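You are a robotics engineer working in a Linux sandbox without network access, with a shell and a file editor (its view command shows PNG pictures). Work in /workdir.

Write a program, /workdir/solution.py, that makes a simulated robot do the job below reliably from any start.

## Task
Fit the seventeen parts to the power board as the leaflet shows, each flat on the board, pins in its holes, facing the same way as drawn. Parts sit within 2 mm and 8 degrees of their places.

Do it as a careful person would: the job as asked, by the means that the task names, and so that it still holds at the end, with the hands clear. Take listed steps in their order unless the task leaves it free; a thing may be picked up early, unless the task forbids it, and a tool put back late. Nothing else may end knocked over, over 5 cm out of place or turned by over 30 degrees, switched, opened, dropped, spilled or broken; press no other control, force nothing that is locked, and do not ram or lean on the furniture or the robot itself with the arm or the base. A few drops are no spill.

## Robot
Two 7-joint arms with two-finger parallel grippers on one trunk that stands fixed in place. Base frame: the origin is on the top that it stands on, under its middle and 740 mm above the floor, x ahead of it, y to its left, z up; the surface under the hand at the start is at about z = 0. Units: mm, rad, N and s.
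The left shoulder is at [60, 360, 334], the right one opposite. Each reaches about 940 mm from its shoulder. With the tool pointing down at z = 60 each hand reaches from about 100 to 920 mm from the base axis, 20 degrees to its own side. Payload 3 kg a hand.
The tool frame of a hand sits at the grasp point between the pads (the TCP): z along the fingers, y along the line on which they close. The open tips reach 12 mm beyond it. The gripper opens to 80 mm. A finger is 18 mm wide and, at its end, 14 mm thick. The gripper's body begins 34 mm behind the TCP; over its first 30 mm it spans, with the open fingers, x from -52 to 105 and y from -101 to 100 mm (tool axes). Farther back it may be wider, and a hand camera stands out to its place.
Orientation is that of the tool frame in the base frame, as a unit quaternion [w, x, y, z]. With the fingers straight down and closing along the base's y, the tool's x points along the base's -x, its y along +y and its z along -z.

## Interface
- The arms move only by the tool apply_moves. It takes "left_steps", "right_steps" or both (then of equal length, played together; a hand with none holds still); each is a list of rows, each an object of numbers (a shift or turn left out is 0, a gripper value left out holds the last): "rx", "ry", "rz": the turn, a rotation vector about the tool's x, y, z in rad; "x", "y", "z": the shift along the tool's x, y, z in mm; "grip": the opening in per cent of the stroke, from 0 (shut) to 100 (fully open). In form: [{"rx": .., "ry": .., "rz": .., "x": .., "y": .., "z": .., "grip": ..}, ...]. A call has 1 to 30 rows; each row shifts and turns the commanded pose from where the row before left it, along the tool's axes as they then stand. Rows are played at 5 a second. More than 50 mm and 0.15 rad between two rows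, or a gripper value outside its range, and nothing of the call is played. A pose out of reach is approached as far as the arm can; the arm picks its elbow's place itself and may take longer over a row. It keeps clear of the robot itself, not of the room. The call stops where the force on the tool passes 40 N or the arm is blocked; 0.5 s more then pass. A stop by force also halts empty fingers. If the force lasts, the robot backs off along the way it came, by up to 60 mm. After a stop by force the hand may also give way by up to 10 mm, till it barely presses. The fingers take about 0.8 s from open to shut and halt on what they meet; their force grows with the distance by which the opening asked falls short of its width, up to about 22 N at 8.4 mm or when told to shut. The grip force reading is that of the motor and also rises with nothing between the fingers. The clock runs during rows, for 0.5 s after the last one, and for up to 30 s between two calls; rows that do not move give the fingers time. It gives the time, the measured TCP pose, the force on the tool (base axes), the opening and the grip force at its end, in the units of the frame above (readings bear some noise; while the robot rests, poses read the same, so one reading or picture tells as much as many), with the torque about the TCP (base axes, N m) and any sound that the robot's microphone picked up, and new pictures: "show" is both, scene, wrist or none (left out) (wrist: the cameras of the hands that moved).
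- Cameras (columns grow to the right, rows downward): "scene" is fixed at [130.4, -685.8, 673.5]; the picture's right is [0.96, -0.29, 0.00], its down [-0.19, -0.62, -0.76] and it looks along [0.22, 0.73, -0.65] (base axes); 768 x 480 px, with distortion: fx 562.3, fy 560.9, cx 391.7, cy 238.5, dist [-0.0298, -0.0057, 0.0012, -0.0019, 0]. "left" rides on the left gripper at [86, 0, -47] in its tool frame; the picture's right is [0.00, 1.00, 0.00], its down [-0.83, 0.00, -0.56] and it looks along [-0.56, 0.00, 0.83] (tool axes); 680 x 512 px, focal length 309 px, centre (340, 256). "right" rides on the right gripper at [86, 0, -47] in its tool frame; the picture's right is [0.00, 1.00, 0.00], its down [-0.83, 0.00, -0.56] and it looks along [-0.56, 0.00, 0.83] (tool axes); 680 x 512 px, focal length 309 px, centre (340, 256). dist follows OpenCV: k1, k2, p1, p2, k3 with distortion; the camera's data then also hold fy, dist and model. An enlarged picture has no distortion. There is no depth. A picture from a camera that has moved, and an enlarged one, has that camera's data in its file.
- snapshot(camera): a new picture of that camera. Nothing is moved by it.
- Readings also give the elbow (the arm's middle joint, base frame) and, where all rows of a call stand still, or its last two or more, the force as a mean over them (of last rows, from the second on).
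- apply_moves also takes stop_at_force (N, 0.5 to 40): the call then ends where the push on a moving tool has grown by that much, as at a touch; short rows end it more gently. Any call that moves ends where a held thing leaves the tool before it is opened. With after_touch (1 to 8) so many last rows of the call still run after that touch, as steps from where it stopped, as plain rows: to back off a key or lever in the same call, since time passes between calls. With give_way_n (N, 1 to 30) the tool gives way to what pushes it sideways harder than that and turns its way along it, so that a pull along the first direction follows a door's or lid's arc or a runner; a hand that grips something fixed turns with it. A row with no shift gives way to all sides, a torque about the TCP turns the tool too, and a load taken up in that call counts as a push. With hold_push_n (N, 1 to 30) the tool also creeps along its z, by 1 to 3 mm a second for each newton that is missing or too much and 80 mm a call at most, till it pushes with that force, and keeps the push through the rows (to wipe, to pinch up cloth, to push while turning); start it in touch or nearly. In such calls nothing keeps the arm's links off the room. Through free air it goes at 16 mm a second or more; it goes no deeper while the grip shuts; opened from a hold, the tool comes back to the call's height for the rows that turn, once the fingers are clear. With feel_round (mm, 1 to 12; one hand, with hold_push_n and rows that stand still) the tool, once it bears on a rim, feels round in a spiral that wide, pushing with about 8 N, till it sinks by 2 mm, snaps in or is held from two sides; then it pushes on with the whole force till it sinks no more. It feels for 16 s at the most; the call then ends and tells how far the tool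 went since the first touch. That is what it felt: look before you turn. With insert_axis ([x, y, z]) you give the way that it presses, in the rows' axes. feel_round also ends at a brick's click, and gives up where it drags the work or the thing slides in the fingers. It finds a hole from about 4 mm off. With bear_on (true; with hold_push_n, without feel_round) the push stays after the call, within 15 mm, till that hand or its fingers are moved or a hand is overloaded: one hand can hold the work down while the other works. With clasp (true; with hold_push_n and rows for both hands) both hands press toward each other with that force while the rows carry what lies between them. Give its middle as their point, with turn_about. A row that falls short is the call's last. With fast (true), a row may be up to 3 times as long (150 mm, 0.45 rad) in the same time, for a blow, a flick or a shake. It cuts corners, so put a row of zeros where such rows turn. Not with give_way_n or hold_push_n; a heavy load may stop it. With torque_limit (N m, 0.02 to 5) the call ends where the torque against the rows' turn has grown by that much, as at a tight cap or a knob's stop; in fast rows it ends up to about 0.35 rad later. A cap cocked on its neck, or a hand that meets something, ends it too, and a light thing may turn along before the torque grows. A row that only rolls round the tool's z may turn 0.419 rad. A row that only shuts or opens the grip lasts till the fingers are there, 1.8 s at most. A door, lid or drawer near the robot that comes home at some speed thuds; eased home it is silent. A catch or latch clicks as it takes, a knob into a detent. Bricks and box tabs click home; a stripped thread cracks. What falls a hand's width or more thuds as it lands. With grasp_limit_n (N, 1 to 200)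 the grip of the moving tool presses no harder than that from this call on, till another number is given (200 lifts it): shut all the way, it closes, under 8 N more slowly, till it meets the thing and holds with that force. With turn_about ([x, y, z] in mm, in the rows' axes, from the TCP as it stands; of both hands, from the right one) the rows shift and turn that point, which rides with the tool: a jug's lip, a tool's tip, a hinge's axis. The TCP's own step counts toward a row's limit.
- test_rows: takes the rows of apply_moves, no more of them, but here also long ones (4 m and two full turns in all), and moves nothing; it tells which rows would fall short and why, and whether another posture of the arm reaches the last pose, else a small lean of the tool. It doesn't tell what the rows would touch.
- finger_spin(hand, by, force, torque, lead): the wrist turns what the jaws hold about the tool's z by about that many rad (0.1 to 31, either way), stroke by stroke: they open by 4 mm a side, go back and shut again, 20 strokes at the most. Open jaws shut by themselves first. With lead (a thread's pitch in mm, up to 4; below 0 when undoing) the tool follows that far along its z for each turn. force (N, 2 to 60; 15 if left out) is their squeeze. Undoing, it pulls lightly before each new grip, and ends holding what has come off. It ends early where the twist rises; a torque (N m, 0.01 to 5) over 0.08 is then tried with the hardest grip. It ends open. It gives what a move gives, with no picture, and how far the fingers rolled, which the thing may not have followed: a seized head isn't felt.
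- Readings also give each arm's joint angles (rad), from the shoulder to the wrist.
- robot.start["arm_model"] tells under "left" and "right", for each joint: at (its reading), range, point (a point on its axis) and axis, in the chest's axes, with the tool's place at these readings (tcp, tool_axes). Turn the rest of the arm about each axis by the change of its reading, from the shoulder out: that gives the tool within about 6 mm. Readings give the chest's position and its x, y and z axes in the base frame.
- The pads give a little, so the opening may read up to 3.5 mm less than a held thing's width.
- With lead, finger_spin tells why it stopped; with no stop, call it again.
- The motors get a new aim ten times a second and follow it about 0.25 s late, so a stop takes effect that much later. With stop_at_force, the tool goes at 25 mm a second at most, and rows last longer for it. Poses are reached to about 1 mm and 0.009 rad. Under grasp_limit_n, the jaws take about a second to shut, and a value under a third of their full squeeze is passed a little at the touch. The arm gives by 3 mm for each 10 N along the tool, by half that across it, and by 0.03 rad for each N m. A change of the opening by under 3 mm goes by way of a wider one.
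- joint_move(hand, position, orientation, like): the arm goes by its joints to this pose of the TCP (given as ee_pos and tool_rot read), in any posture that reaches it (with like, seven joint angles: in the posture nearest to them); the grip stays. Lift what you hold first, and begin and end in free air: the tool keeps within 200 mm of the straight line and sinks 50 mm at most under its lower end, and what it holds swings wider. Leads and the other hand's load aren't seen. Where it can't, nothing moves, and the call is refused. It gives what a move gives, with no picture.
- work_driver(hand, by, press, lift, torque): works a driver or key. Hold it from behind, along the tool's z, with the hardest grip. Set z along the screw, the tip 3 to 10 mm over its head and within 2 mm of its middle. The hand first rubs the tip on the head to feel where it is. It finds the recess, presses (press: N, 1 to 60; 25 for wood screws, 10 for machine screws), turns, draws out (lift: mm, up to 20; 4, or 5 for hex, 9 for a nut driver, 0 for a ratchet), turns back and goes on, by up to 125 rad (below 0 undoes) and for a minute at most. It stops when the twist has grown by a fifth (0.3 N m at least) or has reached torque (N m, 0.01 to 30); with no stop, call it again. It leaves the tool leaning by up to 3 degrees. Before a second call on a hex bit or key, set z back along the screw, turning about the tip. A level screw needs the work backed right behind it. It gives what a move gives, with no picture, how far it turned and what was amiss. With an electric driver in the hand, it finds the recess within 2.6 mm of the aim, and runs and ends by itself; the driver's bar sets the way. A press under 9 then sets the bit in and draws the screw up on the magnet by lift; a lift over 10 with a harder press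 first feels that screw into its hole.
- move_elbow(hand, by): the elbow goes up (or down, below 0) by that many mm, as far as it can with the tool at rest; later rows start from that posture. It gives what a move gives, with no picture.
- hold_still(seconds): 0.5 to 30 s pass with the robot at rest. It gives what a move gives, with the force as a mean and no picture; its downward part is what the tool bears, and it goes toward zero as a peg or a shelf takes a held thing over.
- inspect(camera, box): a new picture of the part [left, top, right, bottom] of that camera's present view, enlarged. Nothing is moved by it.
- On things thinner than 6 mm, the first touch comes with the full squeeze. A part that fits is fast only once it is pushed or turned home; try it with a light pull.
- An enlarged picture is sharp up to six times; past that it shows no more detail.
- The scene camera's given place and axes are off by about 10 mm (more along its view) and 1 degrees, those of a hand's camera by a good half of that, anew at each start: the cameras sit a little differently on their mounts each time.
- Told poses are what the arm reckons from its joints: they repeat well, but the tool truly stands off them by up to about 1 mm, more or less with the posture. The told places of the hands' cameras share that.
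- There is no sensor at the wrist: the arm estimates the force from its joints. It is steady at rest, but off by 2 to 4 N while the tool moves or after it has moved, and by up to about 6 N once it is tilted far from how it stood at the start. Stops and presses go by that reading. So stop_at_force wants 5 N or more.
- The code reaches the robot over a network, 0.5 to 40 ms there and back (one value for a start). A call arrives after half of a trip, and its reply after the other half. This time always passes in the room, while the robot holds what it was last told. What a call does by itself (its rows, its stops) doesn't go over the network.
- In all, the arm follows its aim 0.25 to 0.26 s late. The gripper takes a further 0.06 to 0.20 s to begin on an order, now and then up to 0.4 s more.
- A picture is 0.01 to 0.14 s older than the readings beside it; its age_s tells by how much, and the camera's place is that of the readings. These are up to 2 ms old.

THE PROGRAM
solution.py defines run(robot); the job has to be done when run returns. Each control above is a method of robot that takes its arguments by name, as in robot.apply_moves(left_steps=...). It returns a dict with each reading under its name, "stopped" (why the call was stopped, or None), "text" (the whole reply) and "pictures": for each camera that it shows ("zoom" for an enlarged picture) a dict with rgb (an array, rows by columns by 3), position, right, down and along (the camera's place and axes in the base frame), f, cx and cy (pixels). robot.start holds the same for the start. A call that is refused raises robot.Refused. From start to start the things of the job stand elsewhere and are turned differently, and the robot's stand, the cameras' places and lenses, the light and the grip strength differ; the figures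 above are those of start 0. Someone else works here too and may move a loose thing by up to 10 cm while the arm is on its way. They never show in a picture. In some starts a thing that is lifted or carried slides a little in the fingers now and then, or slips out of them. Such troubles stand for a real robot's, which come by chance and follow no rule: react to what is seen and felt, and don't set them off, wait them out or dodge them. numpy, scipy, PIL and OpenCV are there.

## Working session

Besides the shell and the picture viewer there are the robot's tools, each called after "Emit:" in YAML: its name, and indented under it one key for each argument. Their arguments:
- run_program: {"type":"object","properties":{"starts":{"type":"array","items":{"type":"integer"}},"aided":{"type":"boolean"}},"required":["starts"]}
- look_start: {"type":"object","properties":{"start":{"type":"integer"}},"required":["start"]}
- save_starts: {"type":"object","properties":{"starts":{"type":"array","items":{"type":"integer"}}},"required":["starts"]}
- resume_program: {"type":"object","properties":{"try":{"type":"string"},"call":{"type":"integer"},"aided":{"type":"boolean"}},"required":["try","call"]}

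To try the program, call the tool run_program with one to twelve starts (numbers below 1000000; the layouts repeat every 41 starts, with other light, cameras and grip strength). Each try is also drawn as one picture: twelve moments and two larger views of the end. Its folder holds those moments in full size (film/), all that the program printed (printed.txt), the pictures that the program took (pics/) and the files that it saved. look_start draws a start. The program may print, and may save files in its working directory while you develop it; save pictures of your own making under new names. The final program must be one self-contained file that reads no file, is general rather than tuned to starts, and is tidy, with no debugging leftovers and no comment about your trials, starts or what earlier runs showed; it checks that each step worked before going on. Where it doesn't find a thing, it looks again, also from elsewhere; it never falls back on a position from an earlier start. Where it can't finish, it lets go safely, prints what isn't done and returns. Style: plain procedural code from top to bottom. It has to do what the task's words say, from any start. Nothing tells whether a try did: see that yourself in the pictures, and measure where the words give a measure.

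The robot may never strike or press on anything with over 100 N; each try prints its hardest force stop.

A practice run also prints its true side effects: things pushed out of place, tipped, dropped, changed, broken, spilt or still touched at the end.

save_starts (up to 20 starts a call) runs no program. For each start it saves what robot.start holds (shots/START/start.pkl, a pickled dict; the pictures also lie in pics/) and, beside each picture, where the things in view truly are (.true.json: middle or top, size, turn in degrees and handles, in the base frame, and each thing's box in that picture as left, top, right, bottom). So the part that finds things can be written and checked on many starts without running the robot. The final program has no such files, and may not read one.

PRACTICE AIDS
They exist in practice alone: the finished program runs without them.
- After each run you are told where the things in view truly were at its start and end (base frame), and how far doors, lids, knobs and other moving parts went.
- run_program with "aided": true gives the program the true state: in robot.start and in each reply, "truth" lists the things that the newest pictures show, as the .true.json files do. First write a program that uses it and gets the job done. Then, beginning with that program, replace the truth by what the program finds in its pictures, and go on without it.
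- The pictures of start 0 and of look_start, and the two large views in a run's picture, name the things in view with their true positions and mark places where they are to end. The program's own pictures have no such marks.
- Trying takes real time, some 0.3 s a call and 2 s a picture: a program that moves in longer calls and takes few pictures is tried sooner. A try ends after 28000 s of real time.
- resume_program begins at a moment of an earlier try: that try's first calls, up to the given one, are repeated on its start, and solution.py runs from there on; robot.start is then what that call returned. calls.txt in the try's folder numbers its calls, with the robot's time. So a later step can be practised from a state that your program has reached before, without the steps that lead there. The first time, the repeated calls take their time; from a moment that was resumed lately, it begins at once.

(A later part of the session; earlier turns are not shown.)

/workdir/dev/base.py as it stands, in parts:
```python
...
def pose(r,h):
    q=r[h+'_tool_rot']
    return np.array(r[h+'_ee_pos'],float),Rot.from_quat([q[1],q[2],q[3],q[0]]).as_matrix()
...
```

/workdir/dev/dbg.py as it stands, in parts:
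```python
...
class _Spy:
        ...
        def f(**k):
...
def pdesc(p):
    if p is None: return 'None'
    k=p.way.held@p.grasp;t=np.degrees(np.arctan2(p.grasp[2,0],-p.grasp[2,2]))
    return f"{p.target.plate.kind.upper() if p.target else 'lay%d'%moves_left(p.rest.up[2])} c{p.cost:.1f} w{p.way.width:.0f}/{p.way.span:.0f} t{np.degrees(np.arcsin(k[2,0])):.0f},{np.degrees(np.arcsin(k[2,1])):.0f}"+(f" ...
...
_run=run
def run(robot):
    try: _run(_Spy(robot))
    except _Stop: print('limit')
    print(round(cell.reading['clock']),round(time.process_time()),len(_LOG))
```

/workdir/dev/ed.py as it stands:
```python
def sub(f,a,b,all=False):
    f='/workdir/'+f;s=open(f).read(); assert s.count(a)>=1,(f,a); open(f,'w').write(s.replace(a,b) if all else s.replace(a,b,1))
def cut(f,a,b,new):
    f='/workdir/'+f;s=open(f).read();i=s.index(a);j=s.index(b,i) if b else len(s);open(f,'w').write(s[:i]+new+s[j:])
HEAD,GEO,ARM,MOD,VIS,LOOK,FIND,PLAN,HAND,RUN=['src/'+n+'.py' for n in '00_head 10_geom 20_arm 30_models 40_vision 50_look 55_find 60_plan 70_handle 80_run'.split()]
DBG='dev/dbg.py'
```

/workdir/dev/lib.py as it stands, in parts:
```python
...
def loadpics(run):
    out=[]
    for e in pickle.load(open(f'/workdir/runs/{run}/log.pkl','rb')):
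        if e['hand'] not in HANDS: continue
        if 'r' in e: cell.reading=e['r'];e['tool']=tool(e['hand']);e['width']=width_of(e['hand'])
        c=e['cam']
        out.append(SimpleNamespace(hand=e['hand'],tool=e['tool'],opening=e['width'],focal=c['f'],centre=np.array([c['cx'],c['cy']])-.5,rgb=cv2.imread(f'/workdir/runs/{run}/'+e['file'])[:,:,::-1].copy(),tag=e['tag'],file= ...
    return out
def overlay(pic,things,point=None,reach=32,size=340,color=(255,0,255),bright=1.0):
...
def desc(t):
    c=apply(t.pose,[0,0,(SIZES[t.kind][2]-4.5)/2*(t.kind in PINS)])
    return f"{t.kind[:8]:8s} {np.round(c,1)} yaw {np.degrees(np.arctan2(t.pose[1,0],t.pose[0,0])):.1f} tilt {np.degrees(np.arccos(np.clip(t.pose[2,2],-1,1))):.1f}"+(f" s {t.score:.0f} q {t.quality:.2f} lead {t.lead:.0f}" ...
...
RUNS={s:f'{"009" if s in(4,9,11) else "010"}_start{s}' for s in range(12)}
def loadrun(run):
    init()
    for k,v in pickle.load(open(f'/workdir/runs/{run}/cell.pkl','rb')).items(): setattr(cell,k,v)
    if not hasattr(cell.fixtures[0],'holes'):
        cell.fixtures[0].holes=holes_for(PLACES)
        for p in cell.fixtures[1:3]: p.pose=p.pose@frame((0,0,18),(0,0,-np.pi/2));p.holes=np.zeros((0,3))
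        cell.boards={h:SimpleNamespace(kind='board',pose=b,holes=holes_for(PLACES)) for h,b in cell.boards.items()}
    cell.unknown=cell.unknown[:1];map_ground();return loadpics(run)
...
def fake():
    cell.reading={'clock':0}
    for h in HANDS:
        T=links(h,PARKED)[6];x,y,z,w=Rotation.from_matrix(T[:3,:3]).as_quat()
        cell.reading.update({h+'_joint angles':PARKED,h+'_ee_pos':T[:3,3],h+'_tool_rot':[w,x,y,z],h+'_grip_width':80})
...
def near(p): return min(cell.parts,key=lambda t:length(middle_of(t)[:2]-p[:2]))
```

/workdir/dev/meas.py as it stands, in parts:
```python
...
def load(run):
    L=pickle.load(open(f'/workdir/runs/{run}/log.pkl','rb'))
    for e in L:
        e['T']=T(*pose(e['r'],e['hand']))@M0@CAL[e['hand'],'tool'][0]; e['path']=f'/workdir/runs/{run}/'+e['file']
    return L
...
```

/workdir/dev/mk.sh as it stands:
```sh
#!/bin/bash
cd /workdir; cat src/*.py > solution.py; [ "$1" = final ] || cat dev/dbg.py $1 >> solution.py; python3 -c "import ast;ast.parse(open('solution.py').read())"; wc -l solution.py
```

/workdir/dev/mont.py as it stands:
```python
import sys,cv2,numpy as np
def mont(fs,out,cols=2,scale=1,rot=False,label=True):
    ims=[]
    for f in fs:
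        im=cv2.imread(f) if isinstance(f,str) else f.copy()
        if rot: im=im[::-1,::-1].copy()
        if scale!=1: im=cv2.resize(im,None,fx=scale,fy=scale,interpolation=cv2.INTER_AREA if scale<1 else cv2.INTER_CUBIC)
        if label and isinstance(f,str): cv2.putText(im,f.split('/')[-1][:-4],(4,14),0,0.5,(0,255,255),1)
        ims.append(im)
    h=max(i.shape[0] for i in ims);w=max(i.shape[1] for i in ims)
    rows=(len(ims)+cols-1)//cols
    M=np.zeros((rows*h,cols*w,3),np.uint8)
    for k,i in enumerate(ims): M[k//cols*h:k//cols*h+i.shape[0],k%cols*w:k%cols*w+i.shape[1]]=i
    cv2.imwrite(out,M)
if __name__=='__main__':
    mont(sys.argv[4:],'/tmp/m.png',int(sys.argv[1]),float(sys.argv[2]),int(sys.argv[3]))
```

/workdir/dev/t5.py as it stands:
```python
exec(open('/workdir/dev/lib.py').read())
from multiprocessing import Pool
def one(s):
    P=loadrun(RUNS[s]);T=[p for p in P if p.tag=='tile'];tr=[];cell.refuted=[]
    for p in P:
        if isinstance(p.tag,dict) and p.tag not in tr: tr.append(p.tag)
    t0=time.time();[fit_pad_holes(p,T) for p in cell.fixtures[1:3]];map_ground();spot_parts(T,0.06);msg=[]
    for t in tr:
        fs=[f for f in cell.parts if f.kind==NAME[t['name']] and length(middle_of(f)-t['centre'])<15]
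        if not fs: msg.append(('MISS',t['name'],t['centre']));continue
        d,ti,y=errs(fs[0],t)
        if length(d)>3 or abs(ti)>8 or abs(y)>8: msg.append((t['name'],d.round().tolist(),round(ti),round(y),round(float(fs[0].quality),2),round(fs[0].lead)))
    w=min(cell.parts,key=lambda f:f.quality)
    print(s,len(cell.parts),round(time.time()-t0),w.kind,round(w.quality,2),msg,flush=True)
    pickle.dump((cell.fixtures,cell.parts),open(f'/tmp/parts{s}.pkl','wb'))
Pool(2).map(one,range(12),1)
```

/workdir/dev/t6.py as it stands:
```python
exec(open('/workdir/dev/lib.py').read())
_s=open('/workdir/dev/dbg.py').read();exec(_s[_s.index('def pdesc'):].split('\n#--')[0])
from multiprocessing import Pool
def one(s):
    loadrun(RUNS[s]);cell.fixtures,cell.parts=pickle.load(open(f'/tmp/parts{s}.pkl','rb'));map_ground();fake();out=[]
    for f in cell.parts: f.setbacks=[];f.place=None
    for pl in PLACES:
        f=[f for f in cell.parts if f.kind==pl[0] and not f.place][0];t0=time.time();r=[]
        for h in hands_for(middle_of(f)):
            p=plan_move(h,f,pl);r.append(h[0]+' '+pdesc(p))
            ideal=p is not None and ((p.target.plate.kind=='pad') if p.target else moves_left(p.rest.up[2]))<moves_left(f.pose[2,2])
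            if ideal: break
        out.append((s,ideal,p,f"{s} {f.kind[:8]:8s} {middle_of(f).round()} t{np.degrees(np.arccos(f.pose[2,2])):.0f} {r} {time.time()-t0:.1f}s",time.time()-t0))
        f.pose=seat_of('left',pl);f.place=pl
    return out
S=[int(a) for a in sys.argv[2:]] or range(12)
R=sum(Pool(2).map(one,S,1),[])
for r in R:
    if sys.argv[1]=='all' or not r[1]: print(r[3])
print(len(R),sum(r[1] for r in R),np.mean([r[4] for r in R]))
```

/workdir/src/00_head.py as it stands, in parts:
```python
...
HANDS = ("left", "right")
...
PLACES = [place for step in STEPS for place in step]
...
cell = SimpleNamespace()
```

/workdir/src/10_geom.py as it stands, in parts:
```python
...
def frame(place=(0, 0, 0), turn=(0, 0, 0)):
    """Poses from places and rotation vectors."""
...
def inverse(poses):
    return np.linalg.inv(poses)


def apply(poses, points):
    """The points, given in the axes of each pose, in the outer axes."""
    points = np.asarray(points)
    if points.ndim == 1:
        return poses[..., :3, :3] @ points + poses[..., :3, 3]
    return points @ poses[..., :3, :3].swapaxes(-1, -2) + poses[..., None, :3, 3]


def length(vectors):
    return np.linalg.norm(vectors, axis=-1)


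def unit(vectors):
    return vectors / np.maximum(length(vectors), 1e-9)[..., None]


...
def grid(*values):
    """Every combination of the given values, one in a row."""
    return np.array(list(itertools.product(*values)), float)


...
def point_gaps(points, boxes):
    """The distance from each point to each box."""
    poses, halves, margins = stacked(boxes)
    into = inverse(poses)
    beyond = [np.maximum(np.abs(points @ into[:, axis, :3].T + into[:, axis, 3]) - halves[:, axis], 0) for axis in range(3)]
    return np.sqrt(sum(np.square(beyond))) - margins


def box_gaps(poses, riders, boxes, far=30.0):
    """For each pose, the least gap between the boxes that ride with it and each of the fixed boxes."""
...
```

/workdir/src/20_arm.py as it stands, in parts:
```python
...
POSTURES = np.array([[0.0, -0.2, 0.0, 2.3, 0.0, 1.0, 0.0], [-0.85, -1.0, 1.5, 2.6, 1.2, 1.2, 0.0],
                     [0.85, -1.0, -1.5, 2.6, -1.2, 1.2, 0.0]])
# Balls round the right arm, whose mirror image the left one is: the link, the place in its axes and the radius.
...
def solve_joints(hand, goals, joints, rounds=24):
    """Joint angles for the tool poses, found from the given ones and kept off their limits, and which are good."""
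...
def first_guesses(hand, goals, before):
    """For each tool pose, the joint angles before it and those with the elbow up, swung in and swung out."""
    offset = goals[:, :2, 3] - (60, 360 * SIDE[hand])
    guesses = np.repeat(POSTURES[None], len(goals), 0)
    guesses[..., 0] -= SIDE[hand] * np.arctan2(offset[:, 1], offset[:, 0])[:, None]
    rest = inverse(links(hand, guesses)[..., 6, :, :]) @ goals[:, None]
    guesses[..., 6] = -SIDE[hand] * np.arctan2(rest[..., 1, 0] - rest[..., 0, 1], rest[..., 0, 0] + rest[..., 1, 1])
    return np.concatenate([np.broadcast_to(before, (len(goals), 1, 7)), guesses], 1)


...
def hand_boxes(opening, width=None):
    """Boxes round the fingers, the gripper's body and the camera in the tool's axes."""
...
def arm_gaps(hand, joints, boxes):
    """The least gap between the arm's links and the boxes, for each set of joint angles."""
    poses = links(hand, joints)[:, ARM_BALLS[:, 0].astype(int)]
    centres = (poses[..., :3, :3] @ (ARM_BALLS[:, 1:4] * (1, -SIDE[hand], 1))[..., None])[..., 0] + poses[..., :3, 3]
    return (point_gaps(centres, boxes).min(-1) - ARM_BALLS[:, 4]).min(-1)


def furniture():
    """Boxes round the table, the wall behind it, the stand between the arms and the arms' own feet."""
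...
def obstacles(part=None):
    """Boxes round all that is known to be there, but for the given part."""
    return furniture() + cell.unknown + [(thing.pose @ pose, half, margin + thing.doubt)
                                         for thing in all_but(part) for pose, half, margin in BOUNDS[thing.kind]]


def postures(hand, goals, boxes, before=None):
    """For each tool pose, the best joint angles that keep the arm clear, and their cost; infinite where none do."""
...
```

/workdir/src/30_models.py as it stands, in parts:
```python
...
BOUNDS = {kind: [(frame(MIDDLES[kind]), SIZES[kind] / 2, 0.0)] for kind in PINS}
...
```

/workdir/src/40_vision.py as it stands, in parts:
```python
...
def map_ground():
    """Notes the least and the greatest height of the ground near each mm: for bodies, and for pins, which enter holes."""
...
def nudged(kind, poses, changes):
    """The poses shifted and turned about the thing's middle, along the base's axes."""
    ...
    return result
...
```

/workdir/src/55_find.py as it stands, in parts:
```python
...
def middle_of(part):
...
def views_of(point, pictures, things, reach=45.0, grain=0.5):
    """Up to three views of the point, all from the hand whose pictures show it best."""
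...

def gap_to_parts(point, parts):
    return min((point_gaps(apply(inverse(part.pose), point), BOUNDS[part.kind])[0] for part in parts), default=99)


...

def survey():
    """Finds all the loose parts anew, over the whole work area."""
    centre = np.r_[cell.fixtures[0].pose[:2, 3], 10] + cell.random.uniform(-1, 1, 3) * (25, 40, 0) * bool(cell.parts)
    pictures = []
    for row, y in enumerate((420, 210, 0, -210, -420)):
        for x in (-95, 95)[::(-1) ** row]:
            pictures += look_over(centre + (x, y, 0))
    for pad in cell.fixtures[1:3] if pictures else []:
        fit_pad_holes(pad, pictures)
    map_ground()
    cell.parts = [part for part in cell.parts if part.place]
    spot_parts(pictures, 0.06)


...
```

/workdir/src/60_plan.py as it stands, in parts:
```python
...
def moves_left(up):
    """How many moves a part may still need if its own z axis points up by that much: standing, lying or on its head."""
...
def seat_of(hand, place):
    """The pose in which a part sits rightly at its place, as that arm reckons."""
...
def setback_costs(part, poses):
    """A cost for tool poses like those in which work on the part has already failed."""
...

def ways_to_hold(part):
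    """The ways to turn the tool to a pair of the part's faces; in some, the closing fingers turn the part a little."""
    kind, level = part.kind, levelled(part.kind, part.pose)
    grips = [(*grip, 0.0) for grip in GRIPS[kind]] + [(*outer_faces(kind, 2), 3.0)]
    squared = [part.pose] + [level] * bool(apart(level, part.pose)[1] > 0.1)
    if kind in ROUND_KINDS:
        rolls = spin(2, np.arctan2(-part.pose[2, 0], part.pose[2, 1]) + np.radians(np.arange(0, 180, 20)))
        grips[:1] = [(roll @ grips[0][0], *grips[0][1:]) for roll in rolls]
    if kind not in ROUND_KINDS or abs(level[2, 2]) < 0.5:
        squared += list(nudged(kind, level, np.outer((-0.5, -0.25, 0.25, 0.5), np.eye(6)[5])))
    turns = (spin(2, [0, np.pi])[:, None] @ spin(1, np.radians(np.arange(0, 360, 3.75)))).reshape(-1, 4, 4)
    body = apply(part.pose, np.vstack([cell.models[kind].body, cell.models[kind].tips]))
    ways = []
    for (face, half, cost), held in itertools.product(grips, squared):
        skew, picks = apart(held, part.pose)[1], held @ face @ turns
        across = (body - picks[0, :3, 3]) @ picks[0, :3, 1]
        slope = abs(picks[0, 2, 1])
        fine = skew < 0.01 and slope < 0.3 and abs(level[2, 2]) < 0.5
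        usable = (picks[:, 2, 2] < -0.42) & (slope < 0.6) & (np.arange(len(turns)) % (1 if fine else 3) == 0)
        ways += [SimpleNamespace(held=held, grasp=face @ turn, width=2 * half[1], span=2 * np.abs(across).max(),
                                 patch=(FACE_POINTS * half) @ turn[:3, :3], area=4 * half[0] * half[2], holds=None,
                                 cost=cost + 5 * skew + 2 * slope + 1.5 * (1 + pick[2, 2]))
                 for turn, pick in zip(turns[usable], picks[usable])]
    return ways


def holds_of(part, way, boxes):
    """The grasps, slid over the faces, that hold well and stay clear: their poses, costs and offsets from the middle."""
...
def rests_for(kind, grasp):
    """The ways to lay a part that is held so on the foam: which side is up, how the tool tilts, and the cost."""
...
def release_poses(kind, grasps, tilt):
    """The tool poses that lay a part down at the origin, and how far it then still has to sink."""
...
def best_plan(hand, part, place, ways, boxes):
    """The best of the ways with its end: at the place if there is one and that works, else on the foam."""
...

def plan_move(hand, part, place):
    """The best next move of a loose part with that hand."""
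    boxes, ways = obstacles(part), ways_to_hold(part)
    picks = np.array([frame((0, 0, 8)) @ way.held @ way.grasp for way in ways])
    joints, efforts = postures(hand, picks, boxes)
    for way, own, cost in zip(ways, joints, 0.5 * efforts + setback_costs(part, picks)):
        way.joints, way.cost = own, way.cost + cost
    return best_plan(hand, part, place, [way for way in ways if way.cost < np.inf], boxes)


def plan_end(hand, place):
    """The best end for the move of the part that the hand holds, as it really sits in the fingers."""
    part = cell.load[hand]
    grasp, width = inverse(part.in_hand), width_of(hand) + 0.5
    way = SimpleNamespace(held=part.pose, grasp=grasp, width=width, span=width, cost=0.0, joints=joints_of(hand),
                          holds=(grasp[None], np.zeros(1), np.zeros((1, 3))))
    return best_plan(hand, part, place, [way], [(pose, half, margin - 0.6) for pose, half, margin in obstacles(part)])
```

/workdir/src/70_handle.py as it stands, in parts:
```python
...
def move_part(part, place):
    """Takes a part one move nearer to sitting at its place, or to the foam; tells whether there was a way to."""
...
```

```bash
cd /workdir; python3 - <<'E'
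exec(open('/workdir/dev/ed.py').read())
sub(ARM,'''[0.85, -1.0, -1.5, 2.6, -1.2, 1.2, 0.0]])''','''[0.85, -1.0, -1.5, 2.6, -1.2, 1.2, 0.0], [0.0, 0.45, 0.0, 2.75, 2.4, -0.25, 0.0],
                     [0.0, 0.45, 0.0, 2.75, -2.4, -0.25, 0.0]])''')
sub(ARM,"those with the elbow up, swung in and swung out.","those with the elbow up or aside and the wrist turned over.")
sub('dev/t6.py',"    if sys.argv[1]=='all' or not r[1]: print(r[3])","    if sys.argv[1]=='all' or sys.argv[1]=='bad' and not r[1] or r[5]>21: print(r[3])")
sub('dev/t6.py',"s\",time.time()-t0))","s\",time.time()-t0,bc))")
sub('dev/t6.py',"r=[]\n","r=[];bc=99\n")
sub('dev/t6.py',"r.append(h[0]+' '+pdesc(p))","r.append(h[0]+' '+pdesc(p));bc=min(bc,p.cost-7*max(moves_left(f.pose[2,2])-2,0) if p else 99)")
E
python3 dev/t5.py | cut -c1-200; python3 dev/t6.py worst
```

```text
0 17 27 choke 0.45 [('wide white socket', [-0.0, 1.0, -0.0], 13, 0, 0.62, 46)]
1 17 29 relay 0.24 []
2 17 20 relay 0.28 []
3 17 18 transformer 0.35 []
5 17 13 choke 0.48 []
4 17 37 heat sink 0.26 [('heat sink', [-1.0, 3.0, 1.0], 1, -1, 0.26, 8), ('striped relay', [-1.0, 3.0, 0.0], 1, 1, 0.63, 101), ('terminal block', [-1.0, 3.0, 1.0], -1, 0, 0.7, 34)]
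7 17 14 terminal block 0.27 []
6 17 43 choke 0.16 []
8 17 14 transformer 0.44 []
9 17 22 relay 0.37 [('terminal block', [-1.0, -1.0, 0.0], 4, -178, 0.43, 1)]
10 17 25 relay 0.23 []
11 17 18 transformer 0.37 [('terminal block', [-0.0, -2.0, 0.0], 9, 1, 0.57, 19)]
0 terminal [360. 227.   7.] t94 ['r None', 'l None'] 2.6s
4 red sock [ 180. -238.    7.] t178 ['l lay2 c28.4 w14/17 t23,0>-34'] 0.3s
11 can capa [ 165. -422.   11.] t89 ['l None', 'r None'] 0.8s
204 126 0.5910999132137672
```

```bash
cd /workdir; cat > /tmp/a.py <<'E'
exec(open('/workdir/dev/lib.py').read())
for s,c,h in((11,(165,-422,11),'right'),):
    loadrun(RUNS[s]);cell.fixtures,cell.parts=pickle.load(open(f'/tmp/parts{s}.pkl','rb'));map_ground();fake()
    t=near(c);B=obstacles(t);W=ways_to_hold(t);W=[w for w in W if len(holds_of(t,w,B)[0])];print(desc(t),len(W))
    G=np.array([w.held@w.holds[0][w.holds[1].argmin()] for w in W])
    for z in (0,8,20,36): print(postures(h,frame((0,0,z))@G,B)[1].round())
    print(postures(h,np.array([frame((0,0,8))@w.held@w.grasp for w in W]),B)[1].round())
    j,c=postures(h,G,B);i=c.argmin();j,ok=solve_joints(h,frame([(0,0,z) for z in(0,20,36,70)])@G[i],j[i]);print(j,ok,arm_gaps(h,j,B),[arm_gaps(h,j[2:3],[b])[0].round() for b in furniture()])
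    import pickle
    for f in glob.glob('/workdir/runs/013*/probe.pkl'):
        for h,q0,p,q,st in pickle.load(open(f,'rb')):
            g=arm_gaps(h,p[None],furniture()[5:])[0]
            if g<22: print(round(g),'ok' if q is not None else 'NO',round(p[3],2),round(p[4],1),round(p[5],1),end=' | ')
E
python3 /tmp/a.py
```

```text
can capa [ 166.8 -423.4   11.2] yaw 79.5 tilt 89.1 s 195 q 0.56 lead 0 20
[ 5. inf  6.  6.  6.  3.  4. inf inf inf  7.  3.  7.  6.  4.  3.  4.  5.  7.  2.]
[inf inf  6.  6.  6.  4.  4. inf inf inf  7.  4. inf  6.  4.  4.  4. inf  7.  2.]
[inf inf inf  6.  6.  5.  5. inf inf inf  7.  4. inf  6.  5.  4.  5. inf  7.  2.]
[inf inf inf  6.  5.  6.  6. inf inf inf  6.  5. inf  6.  6.  5.  6. inf inf  3.]
[ 4. inf inf  6.  2.  3.  4. inf inf inf  7.  3. inf  6.  3.  3.  4.  4.  8.  2.]
[[-0.23  0.45 -0.68  2.87  0.88  1.12 -0.29]
 [-0.21  0.33 -0.75  2.92  0.77  1.11 -0.21]
 [-0.21  0.22 -0.79  2.95  0.66  1.1  -0.11]
 [-0.33 -0.05 -0.8   3.01  0.4   1.12  0.12]] [ True  True  True False] [60.67 54.15 45.77 30.91] [np.float64(112.0), np.float64(404.0), np.float64(506.0), np.float64(498.0), np.float64(291.0), np.float64(778.0), np.float64(793.0), np.float64(647.0), np.float64(579.0), np.float64(142.0), np.float64(171.0), np.float64(104.0), np.float64(46.0)]
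19 ok 2.85 -1.0 1.1 | 15 ok 2.84 -1.1 1.2 | 11 ok 2.93 -0.7 1.6 | 9 NO 2.9 -1.0 1.5 | -10 NO 2.9 -1.3 1.1 | 11 ok 2.86 -1.1 1.3 | -9 NO 2.9 -1.2 1.3 | 16 NO 2.87 -1.0 1.4 | 16 ok 2.88 -0.9 1.4 | -27 NO 2.94 -1.5 1.0 | 21 ok 2.86 -0.9 1.4 | -21 NO 2.93 -1.4 0.8 | -10 NO 2.9 -1.3 1.0 | -26 NO 2.94 -1.4 1.2 | -16 NO 2.92 -1.3 1.2 | -16 NO 2.95 -1.0 1.5 | -14 NO 2.9 -1.4 1.2 | 5 NO 2.86 -1.2 1.3 | 12 ok 2.84 -1.1 1.3 | -30 NO 2.95 -1.5 1.0 | -2 NO 2.95 -0.9 0.5 | -19 NO 2.92 -1.4 1.0 | -15 NO 2.93 -1.1 1.3 | -18 NO 2.93 -1.3 1.0 | -23 NO 2.94 -1.2 1.2 | 11 ok 2.84 -1.2 1.2 | -12 NO 2.91 -1.3 1.1 | 17 ok 2.88 -0.9 1.4 | -17 NO 2.94 -1.1 1.4 | 5 NO 2.86 -1.3 1.2 | 1 NO 2.9 -1.1 1.3 | -19 NO 2.92 -1.4 1.0 | 1 NO 2.88 -1.2 1.2 | 8 NO 2.85 -1.3 1.1 | 16 ok 2.95 -0.5 0.6 | -7 NO 2.91 -1.1 1.3 | 20 ok 2.96 -0.4 1.0 | -23 NO 2.93 -1.4 1.2 | -9 NO 2.89 -1.3 1.1 | 7 NO 2.9 -1.0 1.5 | -32 NO 2.96 -1.4 1.1 | 9 NO 2.88 -1.0 1.2 | 11 NO 2.88 -2.4 0.1 | -7 NO 2.88 -1.4 1.1 | 5 NO 2.85 -1.3 1.3 | -6 NO 2.92 -1.0 1.4 | -27 NO 2.95 -1.3 1.2 | -6 NO 2.96 -0.9 0.6 | 4 ok 2.89 -1.0 1.3 | -4 NO 2.88 -1.2 1.1 | -11 NO 2.9 -1.3 1.2 | -3 NO 2.87 -1.3 1.1 | -25 NO 2.93 -1.5 1.2 | -4 NO 2.89 -1.2 1.2 | -18 NO 2.92 -1.4 1.0 | 12 ok 2.96 -0.6 0.5 | -8 NO 2.88 -1.5 1.2 | -3 NO 2.89 -1.1 1.3 | -20 NO 2.95 -1.2 0.9 | -5 NO 2.91 -1.1 1.4 | -16 NO 2.91 -1.3 1.1 | -31 NO 2.96 -1.3 1.0 | -24 NO 2.95 -1.2 1.3 | -26 NO 2.94 -1.4 1.0 | 22 ok 2.82 -1.1 1.4 | -11 NO 2.95 -1.0 1.5 | 8 NO 2.84 -1.4 1.1 | -25 NO 2.94 -1.3 1.3 | -12 NO 2.93 -1.1 1.4 | 3 ok 2.88 -1.1 1.4 | -23 NO 2.93 -1.5 0.9 | -27 NO 2.96 -1.2 1.4 | 17 ok 2.82 -1.2 1.2 | 19 ok 2.85 -1.0 1.4 | 10 ok 2.92 -0.8 1.5 | -21 NO 2.96 -1.1 1.3 | 18 ok 2.88 -0.8 1.5 | 12 ok 2.84 -1.2 1.2 | 19 ok 2.91 -0.7 0.6 | -8 NO 2.89 -1.4 1.1 | -10 NO 2.89 -1.4 1.1 | -11 NO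 2.89 -1.5 1.3 | 3 NO 2.86 -1.3 1.1 | 5 NO 2.86 -1.2 1.2 | -5 NO 2.91 -1.1 1.2 | -1 NO 2.9 -1.1 1.3 | -9 NO 2.89 -1.3 1.2 | 21 ok 2.82 -1.1 1.3 | 5 NO 2.85 -1.4 1.2 | 4 NO 2.87 -1.2 1.3 | 2 NO 2.93 -2.3 0.1 | -2 NO 2.9 -1.0 1.3 | -4 NO 2.91 -1.1 1.4 | -1 NO 2.88 -1.2 1.3 | -5 NO 2.9 -1.2 1.2 | -19 NO 2.93 -1.3 1.1 | 0 NO 2.87 -1.3 1.2 | 4 NO 2.91 -1.0 1.4 | -2 ok 2.88 -1.1 1.3 | -7 NO 2.89 -1.3 1.1 | 14 ok 2.82 -1.2 1.2 | -19 NO 2.92 -1.4 1.0 | 2 ok 2.88 -1.1 1.3 | -15 NO 2.91 -1.3 1.2 | 11 NO 2.86 -1.1 1.2 | 7 NO 2.84 -1.3 1.2 | -23 NO 2.93 -1.5 1.1 | -23 NO 2.93 -1.3 1.3 | -22 NO 2.93 -1.3 1.1 | -4 NO 2.9 -1.1 1.2 | -11 NO 2.95 -1.0 1.5 | -24 NO 2.93 -1.5 0.9 | 11 NO 2.9 -0.9 1.2 | -17 NO 2.91 -1.4 1.2 | -4 NO 2.89 -1.2 1.2 | -15 NO 2.9 -1.4 1.1 | -17 NO 2.92 -1.3 1.0 | 10 ok 2.84 -1.2 1.1 | -31 NO 2.96 -1.4 1.0 | -9 NO 2.91 -1.2 1.0 | -10 NO 2.89 -1.4 1.1 | -28 NO 2.96 -1.3 1.1 | -26 NO 2.94 -1.5 1.2 | -13 NO 2.92 -1.2 1.4 | -17 NO 2.91 -1.5 1.3 | -29 NO 2.95 -1.5 0.9 | -19 NO 2.93 -1.3 1.2 | 3 ok 2.87 -1.2 1.4 | 18 ok 2.86 -2.5 -0.2 | 21 ok 2.84 -2.4 0.0 | 5 NO 2.86 -1.2 1.1 | -29 NO 2.95 -1.4 1.1 | -17 NO 2.91 -1.4 1.1 | 10 NO 2.85 -1.1 0.9 | -24 NO 2.94 -1.3 1.2 | 8 ok 2.88 -2.2 0.2 | -12 NO 2.92 -1.2 1.3 | 14 ok 2.83 -1.2 1.2 | -4 NO 2.9 -1.2 1.3 | -26 NO 2.95 -1.3 1.3 | -5 NO 2.94 -1.0 0.7 | 19 ok 2.88 -0.9 1.5 | -9 NO 2.95 -0.9 1.5 | 8 NO 2.89 -1.0 1.4 | 4 NO 2.85 -1.4 1.2 | 10 ok 2.85 -1.1 1.3 | -2 NO 2.89 -1.2 1.3 | 8 ok 2.87 -1.0 1.4 | -31 NO 2.96 -1.4 1.2 | 17 ok 2.85 -0.9 1.7 | 9 ok 2.9 -2.3 0.1 | -12 NO 2.91 -1.3 1.1 | -23 NO 2.94 -1.3 1.3 | -2 NO 2.87 -1.3 1.1 | 6 ok 2.96 2.4 0.4 | -12 NO 2.9 -1.3 1.3 | -7 NO 2.91 -1.1 1.4 | -20 NO 2.95 -1.1 0.6 | -3 ok 2.94 -0.9 1.5 | 22 ok 2.84 -1.0 1.4 | -19 NO 2.96 -1.1 1.2 | -31 NO 2.96 -1.4 1.0 | -16 NO 2.94 -1.1 1.2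 | 13 NO 2.92 -0.8 0.5 | 11 ok 2.91 2.5 0.3 | 12 ok 2.87 2.5 -0.1 | 
```

```bash
cd /workdir; cat > /tmp/a.py <<'E'
exec(open('/workdir/dev/lib.py').read())
for s,c,h in((11,(165,-422,11),'right'),):
    loadrun(RUNS[s]);cell.fixtures,cell.parts=pickle.load(open(f'/tmp/parts{s}.pkl','rb'));map_ground();fake()
    for pl in PLACES[:13]:
        f=[f for f in cell.parts if f.kind==pl[0] and not f.place][0];f.pose=seat_of('left',pl);f.place=pl
    t=near(c)
    for n in('find_spot','in_reach'):
        def w(*a,f=globals()[n],n=n):
            r=f(*a);print(n[:3],r,end=' ');return r
        globals()[n]=w
    print(pdesc(plan_move(h,t,PLACES[13])));print(pdesc(plan_move(h,t,PLACES[14])))
    o=near((204,-521));o.pose=seat_of('left',PLACES[13]);o.place=PLACES[13];print(pdesc(plan_move(h,t,PLACES[14])))
E
python3 /tmp/a.py | cut -c1-500
```

```text
None
None
None
```

```bash
cd /workdir; cat >> /tmp/a.py <<'E'
    B=obstacles(t);W=ways_to_hold(t);W=[w for w in W if len(holds_of(t,w,B)[0])]
    for w in W[:20]:
        R=rests_for(t.kind,w.grasp)
        print(round(w.width),round(w.span),(w.held@w.grasp)[:3,2],[(round(r.cost),release_poses(t.kind,w.holds[0],r.tilt)[1].min().round(1)) for r in R])
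    print(t.pose[:3,2],[desc(o) for o in cell.parts if length(middle_of(o)-middle_of(t))<90])
E
python3 /tmp/a.py | cut -c1-300 | sed 's/np.float64//g'
```

```text
None
None
None
22 22 [-0.24  0.14 -0.96] [(14, (0.0))]
22 22 [-0.18  0.11 -0.98] [(14, (0.0))]
[-0.86  0.5   0.01] ['can capa [ 166.8 -423.4   11.2] yaw 79.5 tilt 89.1 s 195 q 0.56 lead 0']
```

```bash
cd /workdir; python3 - <<'E'
exec(open('/workdir/dev/ed.py').read())
sub(PLAN,'''        squared += list(nudged(kind, level, np.outer((-0.5, -0.25, 0.25, 0.5), np.eye(6)[5])))
''','''        # In a gap beside the board or a pad, the fingers only have room along its edge.
        edge = level[:2, np.abs(level[2, :3]).argmin()]
        skews = [(np.arctan2(*plate.pose[1::-1, 0]) - np.arctan2(*edge[::-1]) + np.pi / 4) % (np.pi / 2) - np.pi / 4
                 for plate in cell.fixtures[:3] if gap_to_parts(middle_of(part), [plate]) < 25]
        skews += [-0.5, -0.25, 0.25, 0.5] + [np.mean(skews or 0)] * (len(skews) > 1)
        squared += list(nudged(kind, level, np.outer(skews, np.eye(6)[5])))
''')
for f in (FIND,PLAN): sub(f,'gap_to_parts','gap_to',True)
sub(FIND,'''def gap_to(point, parts):
    return min((point_gaps(apply(inverse(part.pose), point), BOUNDS[part.kind])[0] for part in parts), default=99)''','''def gap_to(point, things):
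    return min((point_gaps(apply(inverse(thing.pose), point), BOUNDS[thing.kind]).min() for thing in things), default=99)''')
sub(RUN,'''def run(''','''def clear_arm_feet():
    """Takes the parts beside the arms' feet to the foam, since a filled board may bar the way to them."""
    for part in list(cell.parts):
        if part in cell.parts and length(np.abs(middle_of(part)[:2]) - (60, 360)) < 145:
            move_part(part, None)


def run(''')
sub(RUN,'if part in cell.parts and','if any(part is known for known in cell.parts) and')
sub(RUN,'''        survey()
        for place''','''        survey()
        clear_arm_feet()
        for place''')
E
cat > /tmp/a.py <<'E'
exec(open('/workdir/dev/lib.py').read())
for s,c in((11,(165,-422,11)),(0,(360,227))):
    loadrun(RUNS[s]);cell.fixtures,cell.parts=pickle.load(open(f'/tmp/parts{s}.pkl','rb'));map_ground();fake()
    t=near(c);print([pdesc(plan_move(h,t,None)) for h in HANDS],[round(gap_to(middle_of(t),[f]),1) for f in cell.fixtures],desc(t))
E
python3 /tmp/a.py | cut -c1-500
```

```text
['None', 'lay2 c17.0 w22/22 t-20,-0>-19'] [np.float64(69.9), np.float64(231.1), np.float64(141.0), np.float64(322.7)] can capa [ 166.8 -423.4   11.2] yaw 79.5 tilt 89.1 s 195 q 0.56 lead 0
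['None', 'None'] [np.float64(14.4), np.float64(23.3), np.float64(308.5), np.float64(69.2)] terminal [359.  228.5   7.2] yaw 31.1 tilt 94.0 s 124 q 0.48 lead 9
```

```bash
cd /workdir; cat >> /tmp/a.py <<'E'
B=obstacles(t);W=ways_to_hold(t);seen=set()
for w in W:
    g=w.held@w.grasp
    if g[2,2]<-.999 and g[0,1]>0.7:
        g=g.copy();g[2,3]=14;S=frame(grid([0],np.arange(-8,8.1,1),[0]))@g
        gp=box_gaps(S,hand_boxes(w.span+4.5,w.width),B);i=gp.min(1).argmax()
        print(round(w.width),round(w.span),g[:2,1],i-8,gp[i].min().round(1),B[gp[i].argmin()][0][:3,3],B[gp[i].argmin()][1])
P=loadpics(RUNS[0]);T=[p for p in P if p.tag=='tile'];c=middle_of(t);V=views_of(c,T,cell.fixtures)
mont([overlay(p,cell.parts,c,size=420,reach=70,bright=1.3) for p in T if p.file in [v.file for v in V[:3]]],'/tmp/m.png',3)
E
python3 /tmp/a.py | tail -n +3| cut -c1-500
```

```text
23 23 [0.86 0.52] -8 -9.6 [314.92  70.18   4.97] [142.  80.   6.]
23 29 [ 1. -0.] -8 -10.6 [541.45  76.03 129.95] [  1.5 212.  152.5]
23 29 [ 1. -0.] -8 -10.6 [541.45  76.03 129.95] [  1.5 212.  152.5]
23 29 [1.   0.04] -8 -10.6 [541.45  76.03 129.95] [  1.5 212.  152.5]
23 26 [0.96 0.29] -8 -10.4 [541.45  76.03 129.95] [  1.5 212.  152.5]
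23 27 [0.7  0.71] 6 -8.5 [315.18 332.91   5.  ] [83.  79.5  5. ]
23 29 [ 1. -0.] -8 -10.6 [541.45  76.03 129.95] [  1.5 212.  152.5]
22 27 [ 0.71 -0.7 ] 4 -8.5 [315.18 332.91   5.  ] [83.  79.5  5. ]
22 31 [ 0.86 -0.5 ] 3 -5.9 [314.92  70.18   4.97] [142.  80.   6.]
```

View /tmp/m.png

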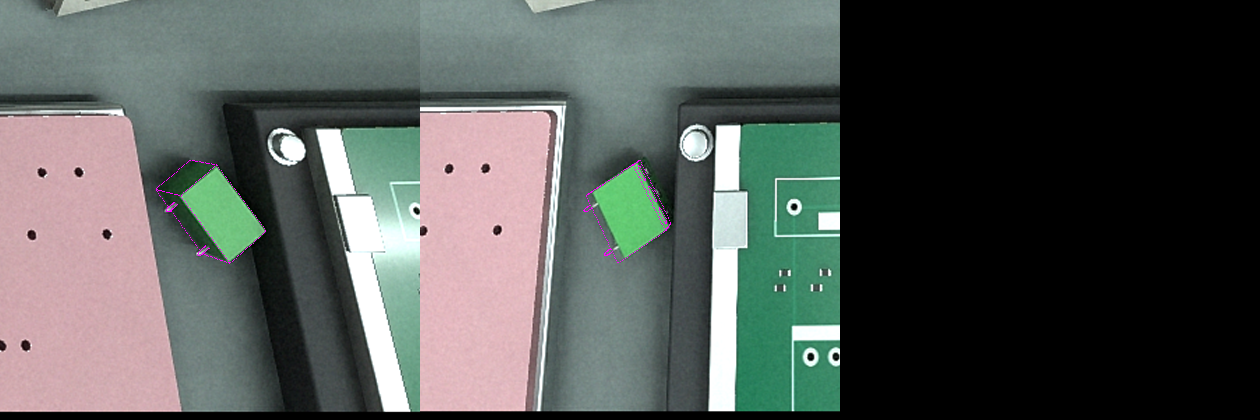

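```bash
cd /workdir; python3 - <<'E'
exec(open('/workdir/dev/ed.py').read())
sub(PLAN,'def ways_to_hold(part):','def ways_to_hold(part, cants):')
sub(PLAN,'''    for (face, half, cost), held in itertools.product(grips, squared):
''','''    for (face, half, cost), held, cant in itertools.product(grips, squared, cants):
        held = nudged(kind, held, np.r_[0, 0, 0, cant * unit(np.cross((held @ face)[:3, 1], (0, 0, 1)))])
''')
cut(PLAN,'def plan_move','def plan_end','''def plan_move(hand, part, place):
    """The best next move of a loose part with that hand; the hand is canted sideways only if nothing else works."""
    boxes = obstacles(part)
    for cants in ([0.0], [-0.14, 0.14], [-0.28, 0.28]):
        ways = ways_to_hold(part, cants)
        picks = np.array([frame((0, 0, 8)) @ way.held @ way.grasp for way in ways])
        joints, efforts = postures(hand, picks, boxes)
        for way, own, cost in zip(ways, joints, 0.5 * efforts + setback_costs(part, picks)):
            way.joints, way.cost = own, way.cost + cost
        plan = best_plan(hand, part, place, [way for way in ways if way.cost < np.inf], boxes)
        if plan:
            return plan
    return None


''')
E
head -5 /tmp/a.py > /tmp/b.py; sed -i '$d' /tmp/b.py; time python3 /tmp/b.py | cut -c1-100;  python3 dev/t6.py worst
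```

```text
['None', 'lay2 c17.0 w22/22 t-20,-0>-19'] [np.float64(69.9), np.float64(231.1), np.float64(141.0), n
['lay2 c18.7 w23/28 t-0,8>0', 'lay2 c18.2 w23/28 t-0,-8>0'] [np.float64(14.4), np.float64(23.3), np.
204 126 0.6848237152193107
real	0m8.384s
user	0m7.856s
sys	0m0.492s
```

```bash
cd /workdir; echo "_LIMIT[0]=1400" > /tmp/x.py; dev/mk.sh /tmp/x.py
```

```text
1968 solution.py
```

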